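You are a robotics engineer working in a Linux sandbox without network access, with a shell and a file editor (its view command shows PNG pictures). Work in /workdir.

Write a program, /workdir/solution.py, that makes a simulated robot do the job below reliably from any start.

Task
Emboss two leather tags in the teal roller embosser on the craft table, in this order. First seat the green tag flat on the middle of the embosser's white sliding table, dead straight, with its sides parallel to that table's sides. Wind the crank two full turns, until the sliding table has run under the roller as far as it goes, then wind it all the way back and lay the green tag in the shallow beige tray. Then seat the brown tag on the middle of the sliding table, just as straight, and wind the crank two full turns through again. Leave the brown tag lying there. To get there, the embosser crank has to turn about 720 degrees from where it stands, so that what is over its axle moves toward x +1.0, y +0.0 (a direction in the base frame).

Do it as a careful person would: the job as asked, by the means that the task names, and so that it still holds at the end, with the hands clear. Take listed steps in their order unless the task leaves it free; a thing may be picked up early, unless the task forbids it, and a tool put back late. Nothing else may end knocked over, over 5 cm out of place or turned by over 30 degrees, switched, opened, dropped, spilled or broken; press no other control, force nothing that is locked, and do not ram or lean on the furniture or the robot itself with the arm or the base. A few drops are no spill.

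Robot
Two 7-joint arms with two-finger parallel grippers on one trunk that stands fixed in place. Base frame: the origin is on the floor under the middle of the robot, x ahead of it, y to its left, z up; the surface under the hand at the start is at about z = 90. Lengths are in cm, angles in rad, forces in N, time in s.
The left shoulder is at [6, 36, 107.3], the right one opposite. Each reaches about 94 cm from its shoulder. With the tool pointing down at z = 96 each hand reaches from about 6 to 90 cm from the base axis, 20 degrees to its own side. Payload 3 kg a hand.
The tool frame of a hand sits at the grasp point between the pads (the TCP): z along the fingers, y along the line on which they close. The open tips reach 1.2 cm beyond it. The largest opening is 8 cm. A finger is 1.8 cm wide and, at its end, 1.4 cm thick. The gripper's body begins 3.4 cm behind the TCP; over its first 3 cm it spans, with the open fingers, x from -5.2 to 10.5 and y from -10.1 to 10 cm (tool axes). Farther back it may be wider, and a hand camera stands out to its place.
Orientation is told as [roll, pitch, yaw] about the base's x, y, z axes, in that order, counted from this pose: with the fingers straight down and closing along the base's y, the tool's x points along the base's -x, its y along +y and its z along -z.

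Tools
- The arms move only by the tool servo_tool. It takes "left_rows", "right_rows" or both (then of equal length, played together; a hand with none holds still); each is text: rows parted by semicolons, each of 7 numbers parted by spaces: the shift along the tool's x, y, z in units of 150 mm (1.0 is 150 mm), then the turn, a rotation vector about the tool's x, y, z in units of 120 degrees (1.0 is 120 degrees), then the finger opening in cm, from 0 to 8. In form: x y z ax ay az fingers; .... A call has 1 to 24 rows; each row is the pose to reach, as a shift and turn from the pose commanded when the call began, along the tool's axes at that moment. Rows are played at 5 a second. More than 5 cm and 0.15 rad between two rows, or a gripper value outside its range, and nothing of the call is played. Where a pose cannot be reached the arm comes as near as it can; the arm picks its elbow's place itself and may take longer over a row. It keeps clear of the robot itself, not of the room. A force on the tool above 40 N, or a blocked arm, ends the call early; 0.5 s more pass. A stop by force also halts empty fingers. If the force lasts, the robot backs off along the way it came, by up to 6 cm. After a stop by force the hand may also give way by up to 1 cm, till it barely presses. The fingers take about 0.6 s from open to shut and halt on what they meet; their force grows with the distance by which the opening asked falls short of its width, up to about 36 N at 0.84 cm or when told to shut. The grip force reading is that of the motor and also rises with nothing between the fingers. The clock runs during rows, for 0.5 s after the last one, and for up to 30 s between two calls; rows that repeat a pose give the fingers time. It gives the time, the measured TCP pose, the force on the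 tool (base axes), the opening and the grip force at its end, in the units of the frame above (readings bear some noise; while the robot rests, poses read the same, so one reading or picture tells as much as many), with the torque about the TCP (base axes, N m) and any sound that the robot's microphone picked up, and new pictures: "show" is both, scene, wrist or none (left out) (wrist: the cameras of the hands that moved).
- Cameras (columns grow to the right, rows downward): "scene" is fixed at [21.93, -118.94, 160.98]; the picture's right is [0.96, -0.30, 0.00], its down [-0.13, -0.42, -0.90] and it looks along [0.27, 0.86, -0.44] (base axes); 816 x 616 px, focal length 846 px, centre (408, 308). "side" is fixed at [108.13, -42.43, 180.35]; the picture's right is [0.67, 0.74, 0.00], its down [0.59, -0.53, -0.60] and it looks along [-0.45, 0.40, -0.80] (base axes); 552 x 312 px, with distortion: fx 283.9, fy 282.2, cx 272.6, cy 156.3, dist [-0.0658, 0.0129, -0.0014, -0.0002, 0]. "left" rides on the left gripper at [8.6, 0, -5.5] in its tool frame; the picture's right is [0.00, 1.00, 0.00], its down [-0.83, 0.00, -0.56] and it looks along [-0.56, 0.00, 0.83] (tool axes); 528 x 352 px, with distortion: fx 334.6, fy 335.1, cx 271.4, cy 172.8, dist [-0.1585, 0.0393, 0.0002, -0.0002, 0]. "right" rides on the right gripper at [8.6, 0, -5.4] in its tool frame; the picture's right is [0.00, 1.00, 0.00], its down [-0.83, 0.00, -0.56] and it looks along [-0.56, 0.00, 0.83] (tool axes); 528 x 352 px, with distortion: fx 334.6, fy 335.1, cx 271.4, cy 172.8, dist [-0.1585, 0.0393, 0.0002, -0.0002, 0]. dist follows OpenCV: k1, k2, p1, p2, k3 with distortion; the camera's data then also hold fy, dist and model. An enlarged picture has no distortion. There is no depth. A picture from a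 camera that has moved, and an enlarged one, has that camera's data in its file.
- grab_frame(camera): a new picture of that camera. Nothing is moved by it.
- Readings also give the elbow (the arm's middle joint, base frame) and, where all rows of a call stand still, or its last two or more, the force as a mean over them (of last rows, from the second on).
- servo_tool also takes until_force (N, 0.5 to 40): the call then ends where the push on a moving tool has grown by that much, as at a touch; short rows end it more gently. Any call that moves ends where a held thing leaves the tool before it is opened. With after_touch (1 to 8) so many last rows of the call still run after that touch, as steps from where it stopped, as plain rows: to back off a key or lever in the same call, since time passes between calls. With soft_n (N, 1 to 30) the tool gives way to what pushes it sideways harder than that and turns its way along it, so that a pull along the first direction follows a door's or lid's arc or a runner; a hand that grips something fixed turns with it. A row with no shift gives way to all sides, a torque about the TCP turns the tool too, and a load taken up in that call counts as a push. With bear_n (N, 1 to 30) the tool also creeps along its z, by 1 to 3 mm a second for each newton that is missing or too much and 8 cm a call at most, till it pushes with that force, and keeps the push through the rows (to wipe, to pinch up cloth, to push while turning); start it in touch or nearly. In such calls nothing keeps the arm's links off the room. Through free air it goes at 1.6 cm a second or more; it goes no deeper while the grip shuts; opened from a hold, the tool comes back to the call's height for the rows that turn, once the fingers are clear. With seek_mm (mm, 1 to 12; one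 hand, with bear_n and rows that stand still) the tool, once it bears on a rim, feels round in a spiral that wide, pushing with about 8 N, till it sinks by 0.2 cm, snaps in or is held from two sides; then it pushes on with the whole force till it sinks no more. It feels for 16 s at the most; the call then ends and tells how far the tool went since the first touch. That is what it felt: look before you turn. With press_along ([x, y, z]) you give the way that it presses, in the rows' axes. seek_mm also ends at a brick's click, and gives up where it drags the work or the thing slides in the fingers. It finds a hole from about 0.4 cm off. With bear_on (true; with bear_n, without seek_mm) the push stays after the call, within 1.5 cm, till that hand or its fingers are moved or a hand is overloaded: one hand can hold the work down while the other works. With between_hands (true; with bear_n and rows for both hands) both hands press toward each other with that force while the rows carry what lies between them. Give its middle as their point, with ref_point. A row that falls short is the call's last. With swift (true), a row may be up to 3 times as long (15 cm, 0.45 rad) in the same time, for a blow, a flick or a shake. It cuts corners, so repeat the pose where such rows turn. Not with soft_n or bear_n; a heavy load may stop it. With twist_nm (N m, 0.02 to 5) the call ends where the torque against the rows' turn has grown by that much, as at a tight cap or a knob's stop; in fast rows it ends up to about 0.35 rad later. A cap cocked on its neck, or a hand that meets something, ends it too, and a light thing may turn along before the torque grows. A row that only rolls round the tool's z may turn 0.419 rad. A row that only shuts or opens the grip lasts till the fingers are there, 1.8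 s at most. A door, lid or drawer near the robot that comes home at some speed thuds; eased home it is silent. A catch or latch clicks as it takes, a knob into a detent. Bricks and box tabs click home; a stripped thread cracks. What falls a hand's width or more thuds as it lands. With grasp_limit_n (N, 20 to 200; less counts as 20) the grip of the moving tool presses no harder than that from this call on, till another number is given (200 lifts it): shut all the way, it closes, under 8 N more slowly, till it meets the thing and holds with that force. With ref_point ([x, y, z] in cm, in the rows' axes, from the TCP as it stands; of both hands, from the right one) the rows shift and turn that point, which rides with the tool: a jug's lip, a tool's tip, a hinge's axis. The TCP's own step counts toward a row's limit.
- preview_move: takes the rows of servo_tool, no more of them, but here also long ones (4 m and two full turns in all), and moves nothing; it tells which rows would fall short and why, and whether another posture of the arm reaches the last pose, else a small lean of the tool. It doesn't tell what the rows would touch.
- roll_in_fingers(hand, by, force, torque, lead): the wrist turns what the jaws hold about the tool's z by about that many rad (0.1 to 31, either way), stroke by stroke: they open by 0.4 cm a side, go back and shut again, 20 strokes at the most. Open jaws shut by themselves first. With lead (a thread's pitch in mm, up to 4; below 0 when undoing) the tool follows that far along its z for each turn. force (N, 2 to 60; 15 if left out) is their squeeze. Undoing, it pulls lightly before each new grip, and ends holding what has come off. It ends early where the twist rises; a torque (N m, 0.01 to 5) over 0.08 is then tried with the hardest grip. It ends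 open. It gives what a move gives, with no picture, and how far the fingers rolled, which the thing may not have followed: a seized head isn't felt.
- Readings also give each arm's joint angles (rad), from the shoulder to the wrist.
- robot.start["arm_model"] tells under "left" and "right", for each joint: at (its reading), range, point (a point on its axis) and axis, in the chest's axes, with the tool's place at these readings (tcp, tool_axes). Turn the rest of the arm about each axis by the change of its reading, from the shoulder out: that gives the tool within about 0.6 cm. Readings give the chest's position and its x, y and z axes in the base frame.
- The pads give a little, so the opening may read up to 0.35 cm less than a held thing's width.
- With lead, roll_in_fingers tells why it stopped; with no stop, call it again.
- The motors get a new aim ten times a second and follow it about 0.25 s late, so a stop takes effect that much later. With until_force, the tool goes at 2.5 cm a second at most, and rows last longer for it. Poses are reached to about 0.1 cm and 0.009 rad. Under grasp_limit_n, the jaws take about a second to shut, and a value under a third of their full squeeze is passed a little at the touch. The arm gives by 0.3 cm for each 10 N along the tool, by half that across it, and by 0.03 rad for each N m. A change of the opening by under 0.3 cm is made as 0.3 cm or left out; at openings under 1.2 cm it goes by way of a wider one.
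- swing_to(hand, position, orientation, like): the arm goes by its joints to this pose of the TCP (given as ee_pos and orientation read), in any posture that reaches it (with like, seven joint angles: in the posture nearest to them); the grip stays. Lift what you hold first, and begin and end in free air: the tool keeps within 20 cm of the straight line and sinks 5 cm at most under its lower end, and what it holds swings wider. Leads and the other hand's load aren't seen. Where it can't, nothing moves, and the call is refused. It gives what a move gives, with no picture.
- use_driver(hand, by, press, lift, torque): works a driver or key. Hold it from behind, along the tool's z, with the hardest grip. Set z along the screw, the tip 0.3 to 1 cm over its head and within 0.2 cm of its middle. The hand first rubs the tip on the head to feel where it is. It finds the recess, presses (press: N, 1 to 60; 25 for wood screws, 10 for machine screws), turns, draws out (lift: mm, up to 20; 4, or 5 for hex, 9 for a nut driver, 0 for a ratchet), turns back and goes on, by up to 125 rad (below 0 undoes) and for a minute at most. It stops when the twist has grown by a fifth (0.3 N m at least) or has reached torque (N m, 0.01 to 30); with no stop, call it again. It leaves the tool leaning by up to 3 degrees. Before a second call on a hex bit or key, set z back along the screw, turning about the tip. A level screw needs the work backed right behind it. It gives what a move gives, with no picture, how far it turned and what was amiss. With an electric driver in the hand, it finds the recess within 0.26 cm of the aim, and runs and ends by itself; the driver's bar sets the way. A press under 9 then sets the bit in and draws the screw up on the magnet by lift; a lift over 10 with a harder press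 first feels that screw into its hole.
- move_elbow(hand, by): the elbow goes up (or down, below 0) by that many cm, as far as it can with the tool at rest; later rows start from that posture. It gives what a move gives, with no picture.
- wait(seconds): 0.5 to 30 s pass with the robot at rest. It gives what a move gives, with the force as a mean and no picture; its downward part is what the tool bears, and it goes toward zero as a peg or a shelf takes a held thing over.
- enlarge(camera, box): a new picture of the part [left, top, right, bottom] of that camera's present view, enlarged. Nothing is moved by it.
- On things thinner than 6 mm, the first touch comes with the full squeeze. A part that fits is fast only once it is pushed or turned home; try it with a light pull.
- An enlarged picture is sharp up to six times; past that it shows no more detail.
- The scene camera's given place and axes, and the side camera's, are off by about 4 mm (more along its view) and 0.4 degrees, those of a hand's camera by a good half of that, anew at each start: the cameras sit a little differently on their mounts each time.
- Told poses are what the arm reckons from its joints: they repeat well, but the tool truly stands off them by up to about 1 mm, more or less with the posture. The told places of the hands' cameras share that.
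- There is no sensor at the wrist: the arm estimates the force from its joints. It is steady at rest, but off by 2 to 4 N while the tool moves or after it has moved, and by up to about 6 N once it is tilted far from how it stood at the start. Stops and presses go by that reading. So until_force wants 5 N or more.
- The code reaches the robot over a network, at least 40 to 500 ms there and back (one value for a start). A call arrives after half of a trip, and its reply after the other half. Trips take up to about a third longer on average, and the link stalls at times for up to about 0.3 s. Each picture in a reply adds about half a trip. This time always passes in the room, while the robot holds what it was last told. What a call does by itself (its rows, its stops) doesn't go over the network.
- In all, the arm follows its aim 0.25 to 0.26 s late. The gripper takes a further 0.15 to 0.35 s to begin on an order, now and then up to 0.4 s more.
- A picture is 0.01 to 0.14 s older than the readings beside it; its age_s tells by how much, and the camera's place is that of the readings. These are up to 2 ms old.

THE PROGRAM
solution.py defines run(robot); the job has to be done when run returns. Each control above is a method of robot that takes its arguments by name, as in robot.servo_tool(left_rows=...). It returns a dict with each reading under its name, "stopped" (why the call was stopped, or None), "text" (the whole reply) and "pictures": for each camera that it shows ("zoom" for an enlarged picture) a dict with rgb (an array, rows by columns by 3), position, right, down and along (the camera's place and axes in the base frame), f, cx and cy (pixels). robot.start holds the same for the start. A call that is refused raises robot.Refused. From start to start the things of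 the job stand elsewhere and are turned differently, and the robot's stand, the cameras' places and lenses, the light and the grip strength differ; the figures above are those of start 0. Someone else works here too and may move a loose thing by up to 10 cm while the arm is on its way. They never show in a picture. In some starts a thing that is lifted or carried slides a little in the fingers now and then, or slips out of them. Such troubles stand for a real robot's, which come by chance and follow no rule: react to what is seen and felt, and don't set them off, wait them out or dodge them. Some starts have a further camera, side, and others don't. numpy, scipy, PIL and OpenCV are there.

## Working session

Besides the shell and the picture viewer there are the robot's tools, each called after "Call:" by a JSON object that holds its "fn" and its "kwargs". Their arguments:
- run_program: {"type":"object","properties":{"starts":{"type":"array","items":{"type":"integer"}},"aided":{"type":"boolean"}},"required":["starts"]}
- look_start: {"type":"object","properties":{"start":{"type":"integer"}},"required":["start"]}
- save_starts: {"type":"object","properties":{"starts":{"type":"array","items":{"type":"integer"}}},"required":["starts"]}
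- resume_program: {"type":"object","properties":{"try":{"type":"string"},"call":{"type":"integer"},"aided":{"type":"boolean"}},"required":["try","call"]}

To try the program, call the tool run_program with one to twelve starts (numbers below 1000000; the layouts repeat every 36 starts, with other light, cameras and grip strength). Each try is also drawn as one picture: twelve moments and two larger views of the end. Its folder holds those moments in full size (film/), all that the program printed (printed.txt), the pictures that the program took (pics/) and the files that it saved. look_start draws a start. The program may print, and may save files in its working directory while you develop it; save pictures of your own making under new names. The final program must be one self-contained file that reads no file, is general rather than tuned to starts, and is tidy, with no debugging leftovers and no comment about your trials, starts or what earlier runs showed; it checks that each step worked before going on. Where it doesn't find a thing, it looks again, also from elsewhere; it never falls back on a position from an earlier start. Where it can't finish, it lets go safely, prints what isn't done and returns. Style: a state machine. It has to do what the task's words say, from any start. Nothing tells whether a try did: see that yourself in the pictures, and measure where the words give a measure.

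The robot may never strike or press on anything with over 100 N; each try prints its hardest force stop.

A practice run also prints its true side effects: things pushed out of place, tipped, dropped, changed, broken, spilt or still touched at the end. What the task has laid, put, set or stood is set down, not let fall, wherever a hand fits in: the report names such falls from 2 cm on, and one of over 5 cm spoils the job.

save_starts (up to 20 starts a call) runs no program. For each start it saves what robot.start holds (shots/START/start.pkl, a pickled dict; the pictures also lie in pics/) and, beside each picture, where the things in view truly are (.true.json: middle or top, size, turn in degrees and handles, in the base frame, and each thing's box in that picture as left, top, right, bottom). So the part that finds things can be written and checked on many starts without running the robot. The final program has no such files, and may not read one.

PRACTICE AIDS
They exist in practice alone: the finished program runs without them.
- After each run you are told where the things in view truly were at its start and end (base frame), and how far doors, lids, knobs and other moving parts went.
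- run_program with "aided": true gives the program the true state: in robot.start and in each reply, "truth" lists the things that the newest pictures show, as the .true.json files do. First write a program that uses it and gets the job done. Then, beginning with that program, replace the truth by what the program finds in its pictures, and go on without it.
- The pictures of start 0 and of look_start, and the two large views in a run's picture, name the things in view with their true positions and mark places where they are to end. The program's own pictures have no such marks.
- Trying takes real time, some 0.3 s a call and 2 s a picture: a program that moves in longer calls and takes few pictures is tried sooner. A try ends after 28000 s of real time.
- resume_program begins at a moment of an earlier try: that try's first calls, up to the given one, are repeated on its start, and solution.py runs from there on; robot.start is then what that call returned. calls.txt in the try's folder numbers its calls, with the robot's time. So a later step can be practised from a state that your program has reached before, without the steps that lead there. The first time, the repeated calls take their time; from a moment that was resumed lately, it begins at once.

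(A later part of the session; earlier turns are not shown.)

```bash
cd /workdir && cat build.sh && ls src dev runs && wc -l src/*
```

```text
#!/bin/bash
# ./build.sh dev [extra.py] | final
cd /workdir
if [ "$1" = dev ]; then cat src/*.py dev/hook.py $2 > solution.py; else cat src/*.py | grep -v '#DEV' > solution.py; fi
python -m py_compile solution.py && wc -l solution.py
dev:
base.py
col.py
drop.py
e1.py
e2.py
e3.py
e4.py
e5.py
ed.py
hook.py
kin.py
lib.py
padfit.py
probe2.py
replay.py
tr.sh
truth.py
vis.py

runs:
003_start0
004_start0
004_start11
005_start11
005_start34
006_start11
007_start11
008_start11
009_start0
009_start12
009_start13
009_start2
009_start27
009_start34
010_start11
010_start5
011_start11
011_start12
011_start20
011_start5
012_start41
012_start48
012_start63
012_start65
012_start68
012_start70
013_start37
013_start39
013_start40
013_start42
013_start43
013_start44
013_start45
013_start46
013_start50
013_start51
018_start8

src:
10_geometry.py
20_view.py
30_find.py
35_find2.py
37_fit.py
40_arm.py
50_hand.py
60_plan.py
70_bench.py
80_job.py
  132 src/10_geometry.py
  117 src/20_view.py
  180 src/30_find.py
   44 src/35_find2.py
   97 src/37_fit.py
  180 src/40_arm.py
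   93 src/50_hand.py
  212 src/60_plan.py
  193 src/70_bench.py
  426 src/80_job.py
 1674 total
```

```bash
cd /workdir && ./build.sh dev && python -c "import ast;ast.parse(open('solution.py').read())" && cat src/80_job.py
```

```text
1724 solution.py

# ---------------------------------------------------------------- the state machine

Step = namedtuple("Step", "state colour target text")
WORK = [Step("survey", None, None, "find the embosser, the tray and the tags"),
        Step("find_tag", "green", "seat", "seat the green tag on the sliding table"),
        Step("clear_tray", None, FULL_WIND, "wind the green tag through"),
        Step("clear_tray", None, 0.0, "wind the sliding table back"),
        Step("find_tag", "green", "tray", "lay the green tag in the tray"),
        Step("find_tag", "brown", "seat", "seat the brown tag on the sliding table"),
        Step("clear_tray", None, FULL_WIND, "wind the brown tag through")]
TIDYING = [Step("return_tray", None, None, "leave the tray where it stood"),
           Step("withdraw", None, None, "take the hands clear")]
MOST_VISITS, MOST_SETBACKS, MOST_MISSES = 24, 6, 4
TOUCH = 6.0


class Job:
    """Each state is a method that does one part of the work, checks it and names the next state."""

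    def __init__(self, robot):
        self.bench = Bench(robot)
        self.steps = WORK + TIDYING
        self.visits = Counter()
        self.views = []
        self.hand = self.plan = self.carried = None
        self.caged = False
        self.tray_shift = np.zeros(3)

    @property
    def step(self):
        return self.steps[0]

    def run(self):
        state = "first_look"
        while state:
            self.visits[state] += 1
            if self.visits[state] > MOST_VISITS or self.visits["setbacks"] >= MOST_SETBACKS:
                state = "give_up"
            try:
                state = getattr(self, state)()
            except Slipped:
                state = "lost_tag"
            except (Stuck, self.bench.robot.Refused) as trouble:
                print(f"Setback in {state}: {trouble}")
                self.visits["setbacks"] += 1
                state = "recover"

    def step_done(self):
        print(f"Done: {self.steps.pop(0).text}.")
        self.visits.clear()
        return self.step.state if self.steps else None

    def give_up(self):
        """Drops the step and the work that builds on it.  The tidying up is still done."""
        dropped = self.steps[:max(len(self.steps) - len(TIDYING), 1)]
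        for step in dropped:
            print(f"Not done: {step.text}.")
        self.steps = self.steps[len(dropped):]
        self.visits.clear()
        return "recover" if self.steps else None

    def recover(self):
        self.let_go()
        return self.step.state

    def withdraw(self):
        for hand in sorted(self.bench.hands.values(), key=lambda hand: hand is not self.hand):
            if not self.bench.park(hand):
                raise Stuck(f"no place to park the {hand.name} hand")
        return self.step_done()

    def let_go(self):
        """Frees the working hand: sets a held tag down, if it can where it was taken from, opens and lifts."""
        hand = self.hand
        if self.caged:
            self.leave_crank()
        elif hand:
            if hand.laden:
                hand.move(raised(hand.pose, 1), 0.5, until_force=15)
                self.bench.go(hand, raised(self.plan.start, HOVER), but=[self.carried], comfort=2.0)
                hand.move(raised(hand.pose, TABLE + TIP - 0.3 - hand.pose[2]), 0.25, until_force=TOUCH)
                self.release_tag()
            hand.grip(min(max(hand.gap + 1.5, PINCH_GAP), OPEN), grasp_limit_n=200)
            if hand.pose[2] < TABLE + 20:
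                hand.move(raised(hand.pose, 3), 0.5, until_force=15)

    # Finding the things

    def first_look(self):
        bench = self.bench
        pictures = bench.robot.start["pictures"]
        self.views = [View(picture) for name, picture in pictures.items() if name not in SIDES]
        for hand in bench.hands.values():
            hand.calibrate(pictures[hand.name])
            self.views.append(hand.view(pictures[hand.name]))
        return "survey"

    def survey(self):
        bench = self.bench
        bench.embosser = find_embosser(self.views)
        if bench.embosser is None:
            return "look_around"
        bench.press = find_press(self.views, bench.embosser)
        _, crank_side = bench.look_at(bench.embosser.world([-3, -38, 0]), 46)
        self.views.append(crank_side)
        bench.press = find_press([crank_side, *self.views], bench.embosser)
        self.views.append(bench.look_at(bench.seat.origin, 26, [bench.embosser.yaw])[1])
        if not bench.see_plate(self.views[-1]):
            raise Stuck("the white table's edges are not clear")
        if bench.press:
            press, fit = fit_press(crank_side, Frame(bench.press.origin, bench.embosser.yaw))
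            bench.press = press if fit.support > 0.6 else bench.press
        found = [bench.see_tray(self.views, bench.embosser.origin, 65),
                 *(bench.spot_tag(self.views, colour, bench.embosser.origin, 70) for colour in TAG_COLOURS)]
        if not all(found):
            return "look_around"
        bench.note_clutter(crank_side)
        for block in (*bench.machines(), tray_block(bench.tray), *map(tag_block, bench.tags.values())):
            if block.low[2] == 0:
                bench.stands_on_table(block)
        return self.step_done()

    def look_around(self):
        """Takes in another part of the table from high up, with the arms out of the room cameras' way."""
        bench = self.bench
        spots = ((55, 15), (55, -15), (55, 45), (50, -45), (80, 0), (35, 0))
        self.views.append(bench.look_at(np.r_[spots[self.visits["look_around"] % len(spots)], TABLE], 50)[1])
        self.views += bench.room_views()
        return "survey"

    # Carrying a tag

    def goals(self):
        """Where the step's tag may be laid, each with a cost."""
        bench = self.bench
        if self.step.target == "seat":
            return [(0.0, bench.seat)]
        spots = grid((0, -3, 3, -5.5, 5.5), (0, -2.5, 2.5), [TRAY_FLOOR])
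        return [(0.4 * np.hypot(*spot[:2]) + 0.5 * abs(turn), Frame(bench.tray.world(spot), bench.embosser.yaw + turn))
                for spot in spots for turn in np.radians((0, -35, 35, -75, 75))]

    def plan_tag(self, sides=(1, -1), near=None):
        bench, colour = self.bench, self.step.colour
        self.plan = plan_carry(bench.tags[colour], self.goals(), bench.blocks([colour]), sides, near)
        return self.plan

    def find_tag(self):
        """Looks at the tag where it was last known to be.  One whose outline stays unclear there is shifted."""
        bench, colour = self.bench, self.step.colour
        if self.step.target == "tray" and (self.visits["find_tag"] == 1 or self.visits["carry_tag"]):
            bench.look_at_tray()
        last, plan = bench.tags[colour].origin, self.plan_tag()
        if plan and self.visits["find_tag"] == 1:
            _, view = bench.look_at(last, 27, [plan.start[5]], [plan.side])
        else:
            _, view = bench.look_at(last, 27 + 4 * self.visits["setbacks"])
        if bench.see_tag(view, colour, last, 19):
            return "pick_tag"
        if not bench.spot_tag([view], colour, last, 25):
            return "seek_tag"
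        if np.linalg.norm((bench.tags[colour].origin - last)[:2]) > 3:
            return "find_tag"
        bench.tags[colour] = bench.tags[colour].moved(dz=2, droll=0.5)
        return "drag_tag"

    def seek_tag(self):
        """Looks for the tag from higher up, first where it was and then round the embosser, and from the room."""
        bench, colour = self.bench, self.step.colour
        last, tries = bench.tags[colour], self.visits["seek_tag"]
        bench.false_leads.append(Box(last, (-6, 6), (-6, 6), (0, 2 * TAG[2])))
        aim = last.origin if tries == 1 else bench.embosser.world(20 * heading(2.4 * tries) + [-10, 0, 0])
        _, view = bench.look_at(aim, 45)
        found = (bench.spot_tag([view], colour, aim, 45)
                 or bench.spot_tag(bench.room_views(), colour, bench.embosser.origin, 70, bench.false_leads))
        return "find_tag" if found else "seek_tag"

    def pick_tag(self):
        """Looks once more from just above, lowers the fingertips until they touch, and grips the tag's sides."""
        bench, colour = self.bench, self.step.colour
        self.visits["misses"] += 1
        if self.visits["misses"] > MOST_MISSES:
            return "drag_tag"
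        if not self.plan_tag():
            seated = bench.on_plate(bench.tags[colour].origin)
            return "fetch_tray" if seated and self.step.target == "tray" else "drag_tag"
        self.hand = hand = bench.hands[self.plan.side]
        aim = self.plan.start
        bench.travel(hand, raised(aim, HOVER), GRASP_GAP, comfort=2.0)
        if not bench.see_tag(hand.view(), colour, bench.tags[colour].origin, 12):
            return "find_tag"
        if not self.plan_tag([hand.side], aim) or stretch(*within_twist(hand.side, [aim, self.plan.start])) > 1.5:
            return "pick_tag"
        pick = self.plan.start
        hand.move(raised(pick, 1.0), 0.6, until_force=12)
        if hand.move(raised(pick, -0.45), 0.15, until_force=TOUCH):
            hand.move(pick, 0.2)
        print("   touch", (hand.pose - pick)[:3].round(2), hand.force, end="")  #DEV
        if hand.pose[2] > pick[2] + 0.27:
            hand.move(raised(hand.pose, HOVER), 0.6)
            return "find_tag"
        hand.grip(0)
        hand.held, self.carried = hand_frame(self.plan.end).inner(self.plan.goal), colour
        hand.move(raised(hand.pose, HOVER), 0.5)
        self.visits["misses"] = 0
        return "carry_tag"

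    def release_tag(self):
        """Notes that the tag lies where the hand had it."""
        self.bench.tags[self.carried] = self.bench.flat_under(hand_frame(self.hand.pose).outer(self.hand.held))
        self.hand.held = None

    def lost_tag(self):
        print("The tag is not in the fingers.")
        self.release_tag()
        self.hand.move(raised(self.hand.pose, 2), 0.5, GRASP_GAP, until_force=15)
        return self.step.state

    def hover_height(self):
        return HOVER if self.step.target == "seat" else HIGH_HOVER

    def carry_tag(self):
        self.bench.travel(self.hand, raised(self.plan.end, self.hover_height()), but=[self.carried], comfort=2.0)
        return "lay_tag"

    def lay_tag(self):
        """Sees how the tag sits in the fingers, lowers it until it touches, and lets go."""
        bench, hand, put = self.bench, self.hand, self.plan.end
        if self.step.target == "seat":
            tag = fit_held_tag(hand.view(), hand_frame(hand.pose).outer(hand.held))
            if tag:
                hand.held = hand_frame(hand.pose).inner(tag)
                aim = bench.seat.outer(tag.inner(hand_frame(hand.pose)))
                put = np.r_[aim.origin, aim.roll, aim.pitch, aim.yaw]
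        if hand.move(raised(put, 0.8), 0.5, until_force=12) or hand.pose[2] < put[2] + 1.3:
            hand.move(raised(put, -0.5), 0.15, until_force=TOUCH)
        print("   touch", (hand.pose - within_twist(hand.side, put)).round(3), hand.force, end="")  #DEV
        if hand.pose[2] > put[2] + 0.7:
            raise Stuck("the tag met something before it was down")
        self.release_tag()
        hand.grip(GRASP_GAP)
        hand.move(raised(hand.pose, self.hover_height()), 0.6)
        return "check_seat" if self.step.target == "seat" else "check_tray"

    def check_seat(self):
        bench, colour = self.bench, self.step.colour
        again = self.visits["check_seat"] - 1
        sides = (1, -1) if again else [self.hand.side]
        _, view = bench.look_at(bench.seat.origin, 24 + again, [bench.embosser.yaw], sides)
        if not bench.see_plate(view):
            return "check_seat"
        if not bench.see_tag(view, colour, bench.seat.origin, 19):
            return "find_tag"
        tag = bench.tags[colour]
        off = np.linalg.norm(tag.origin - bench.seat.origin)
        askew = np.degrees(abs(wrap(tag.yaw - bench.seat.yaw, np.pi)))
        print(f"The {colour} tag lies {off:.2f} cm off the middle and {askew:.2f} degrees off straight.")
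        slack = 1 + 0.4 * again
        return self.step_done() if off < 0.35 * slack and askew < 0.7 * slack and tag.tilt < LEAN else "pick_tag"

    def check_tray(self):
        bench, colour = self.bench, self.step.colour
        view = bench.look_at_tray([self.hand.side])
        seen = bench.see_tag(view, colour, bench.tags[colour].origin, 19)
        tag = bench.tags[colour]
        inside = all(bench.in_tray(corner) for corner in tag_block(tag).corners())
        return self.step_done() if seen and inside and tag.tilt < LEAN and tag.origin[2] < TABLE + 1 else "find_tag"

    def drag_tag(self):
        """Draws a tag that leans, or cannot be gripped where it lies, to a better spot with the fingertips."""
        bench, colour = self.bench, self.step.colour
        self.visits["misses"] = 0
        tag = bench.flat_under(bench.tags[colour])
        lift = HOVER + max(tag_block(bench.tags[colour]).corners()[:, 2].max() - tag.origin[2] - TAG[2], 0)
        supported = bench.on_plate if bench.on_plate(tag.origin) else bench.on_table
        plan = plan_drag(tag, self.goals(), bench.blocks([colour]), (1, -1), supported, lift)
        if plan is None:
            raise Stuck(f"the {colour} tag is out of the hands' reach")
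        self.hand = hand = bench.hands[plan.side]
        bench.travel(hand, raised(plan.start, lift), DRAG_GAP, comfort=2.0)
        hand.move(raised(plan.start, -0.45), 0.18, until_force=TOUCH)
        print("   touch", (hand.pose - plan.start)[:3].round(2), (plan.end - plan.start)[:2].round(1), end="")  #DEV
        down = -UP @ hand_axes(hand.pose) @ TOOL_DOWN
        legs = int(stretch(plan.start, plan.end) / 9) + 1
        for _ in range(legs):
            hand.move(hand.pose + (plan.end - plan.start) / legs, 0.4, bear_n=8, press_along=down.tolist())
        bench.tags[colour] = plan.goal
        hand.move(raised(hand.pose, HOVER), 0.6)
        return "find_tag"

    # The tray

    def slide_tray(self, moves):
        bench = self.bench
        fixed = bench.machines() + [tag_block(tag) for tag in bench.tags.values() if not bench.in_tray(tag.origin)]
        plan = plan_slide(bench.tray, moves, fixed, bench.blocks(["tray"]), (1, -1),
                          lambda point: bench.on_table(point, 6.0))
        if plan is None:
            raise Stuck("the tray cannot be slid")
        move, side, poses = plan
        self.hand = hand = bench.hands[side]
        bench.travel(hand, raised(poses[0], 3.5), PINCH_GAP, comfort=2.0)
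        if not hand.move(poses[0], 0.4, until_force=8):
            raise Stuck("the fingers met the tray's rim")
        hand.grip(0, grasp_limit_n=20)
        start, before = hand.pose, bench.tray
        print("   pinch", hand.gap, move.round(2), end="")  #DEV
        if hand.gap < TRAY_SHEET / 3:
            raise Stuck("the fingers missed the tray's wall")
        if not hand.follow(poses[1:], until_force=15):
            move = move * min(stretch(start, hand.pose) / stretch(poses[0], poses[-1]), 1.0)
        self.tray_shift += move
        bench.move_tray(before.moved(*move))
        hand.grip(3.0, grasp_limit_n=200)
        hand.move(raised(hand.pose, 3.5), 0.6)
        bench.look_at_tray([side])
        surprise = np.r_[(bench.tray.origin - before.origin)[:2], bench.tray.yaw - before.yaw] - move
        print("   surprise", surprise.round(2), end="")  #DEV
        self.tray_shift += surprise

    def clear_tray(self):
        """The handle dips below the tray's rim, so a tray that stands in its way is slid aside for the time."""
        bench = self.bench
        if self.caged:
            return "wind"
        crank = plan_crank(bench.embosser, bench.blocks(["crank", "tray"]), (1, -1))
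        if crank is None:
            raise Stuck("the crank is out of the hands' reach")
        if self.visits["clear_tray"] == 1 or self.visits["setbacks"]:
            bench.look_at_tray()
        print("   room %.1f" % room_for_crank(bench.tray, crank[1]), end="")  #DEV
        if room_for_crank(bench.tray, crank[1]) < 0.8:
            self.slide_tray(clearing_moves(bench.tray, crank[1], bench.clutter))
            return "clear_tray"
        self.hand = bench.hands[crank[0]]
        return "take_crank"

    def fetch_tray(self):
        """Brings a tray that was slid out of the hands' reach back for the tag."""
        if move_size(self.tray_shift) < 2.5:
            return "drag_tag"
        self.slide_tray(tray_moves() - self.tray_shift)
        return "find_tag"

    def return_tray(self):
        bench, tries = self.bench, self.visits["return_tray"]
        if move_size(self.tray_shift) < (0.5 if tries == 1 else 2.5):
            return self.step_done()
        if tries == 1 or self.visits["setbacks"]:
            bench.look_at_tray()
        self.slide_tray(tray_moves() - self.tray_shift)
        return "return_tray"

    # The crank

    def crank_path(self, angles, lift=0.0):
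        poses = crank_poses(self.hand.side, self.bench.embosser, angles, lift)
        if poses is None:
            raise Stuck("the crank is out of the hand's reach")
        return poses

    def take_crank(self):
        """Lowers the open fingers round the handle and closes the pads under it, so that it can turn in them."""
        bench, hand = self.bench, self.hand
        way = self.crank_path(bench.crank, span(CAGE_LIFT, 0, 0.4))
        bench.travel(hand, way[0], CAGE_OPEN, comfort=2.0)
        if not hand.follow(way[1:], until_force=8):
            raise Stuck("the fingers met the crank")
        hand.grip(CAGE_GAP)
        self.caged = True
        print("   cage gap", hand.gap, hand.force, end="")  #DEV
        if hand.gap > CAGE_GAP + 0.6:
            raise Stuck("the pads closed on the handle, not under it")
        return "wind"

    def leave_crank(self):
        self.hand.grip(CAGE_OPEN)
        self.caged = False
        self.hand.follow(self.crank_path(self.bench.crank, span(0, CAGE_LIFT, 0.6)), until_force=15)

    def hand_angle(self, near):
        """The crank angle at which the caging hand stands, counted to the turn that is nearest to near."""
        u, _, height = self.bench.embosser.local(hand_frame(self.hand.pose).world([0, 0, CAGE_DEPTH]))
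        return near + wrap(np.arctan2(u, height - AXLE) - near)

    def turn_crank(self, end, step, force):
        """Leads the handle round to an angle.  False if something held it back before."""
        bench = self.bench
        for part in in_calls(span(bench.crank, end, step)[1:]):
            free = self.hand.follow(self.crank_path(part), until_force=force)
            bench.crank = self.hand_angle(part.mean())
            print(" %.0f" % np.degrees(bench.crank), self.hand.force.round(), end="")  #DEV
            if not free:
                return False
        return True

    def wind(self):
        """Winds on until the sliding table is felt to meet its stop: twice held back at the same angle."""
        bench, target = self.bench, self.step.target
        way = 1 if target else -1
        extra = 4 * (self.visits["wind"] - 1)
        if way * (target - bench.crank) > 0.3 and not self.turn_crank(target - way * 0.2, 0.13, min(15 + extra, 32)):
            return "wind"
        stops = []
        while len(stops) < 2 or abs(stops[-1] - stops[-2]) > 0.035:
            if self.turn_crank(target + way * 0.6, 0.025, min(8 + extra, 20)):
                raise Stuck("the sliding table met no stop")
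            stops.append(bench.crank)
        return "check_wind" if way * (bench.crank - target) > -0.03 else "wind"

    def check_wind(self):
        bench, target = self.bench, self.step.target
        travel = plate_travel(self.hand.view(), bench.embosser)
        print("   travel %.1f" % travel, end="")  #DEV
        if abs(travel - TRAVEL * target / FULL_WIND) > 3.5:
            self.leave_crank()
            bench.crank = FULL_WIND * travel / TRAVEL
            raise Stuck("the sliding table did not follow the crank")
        if self.steps[1].state != "clear_tray":
            self.leave_crank()
        bench.crank = target
        return self.step_done()


def run(robot):
    Job(robot).run()
```

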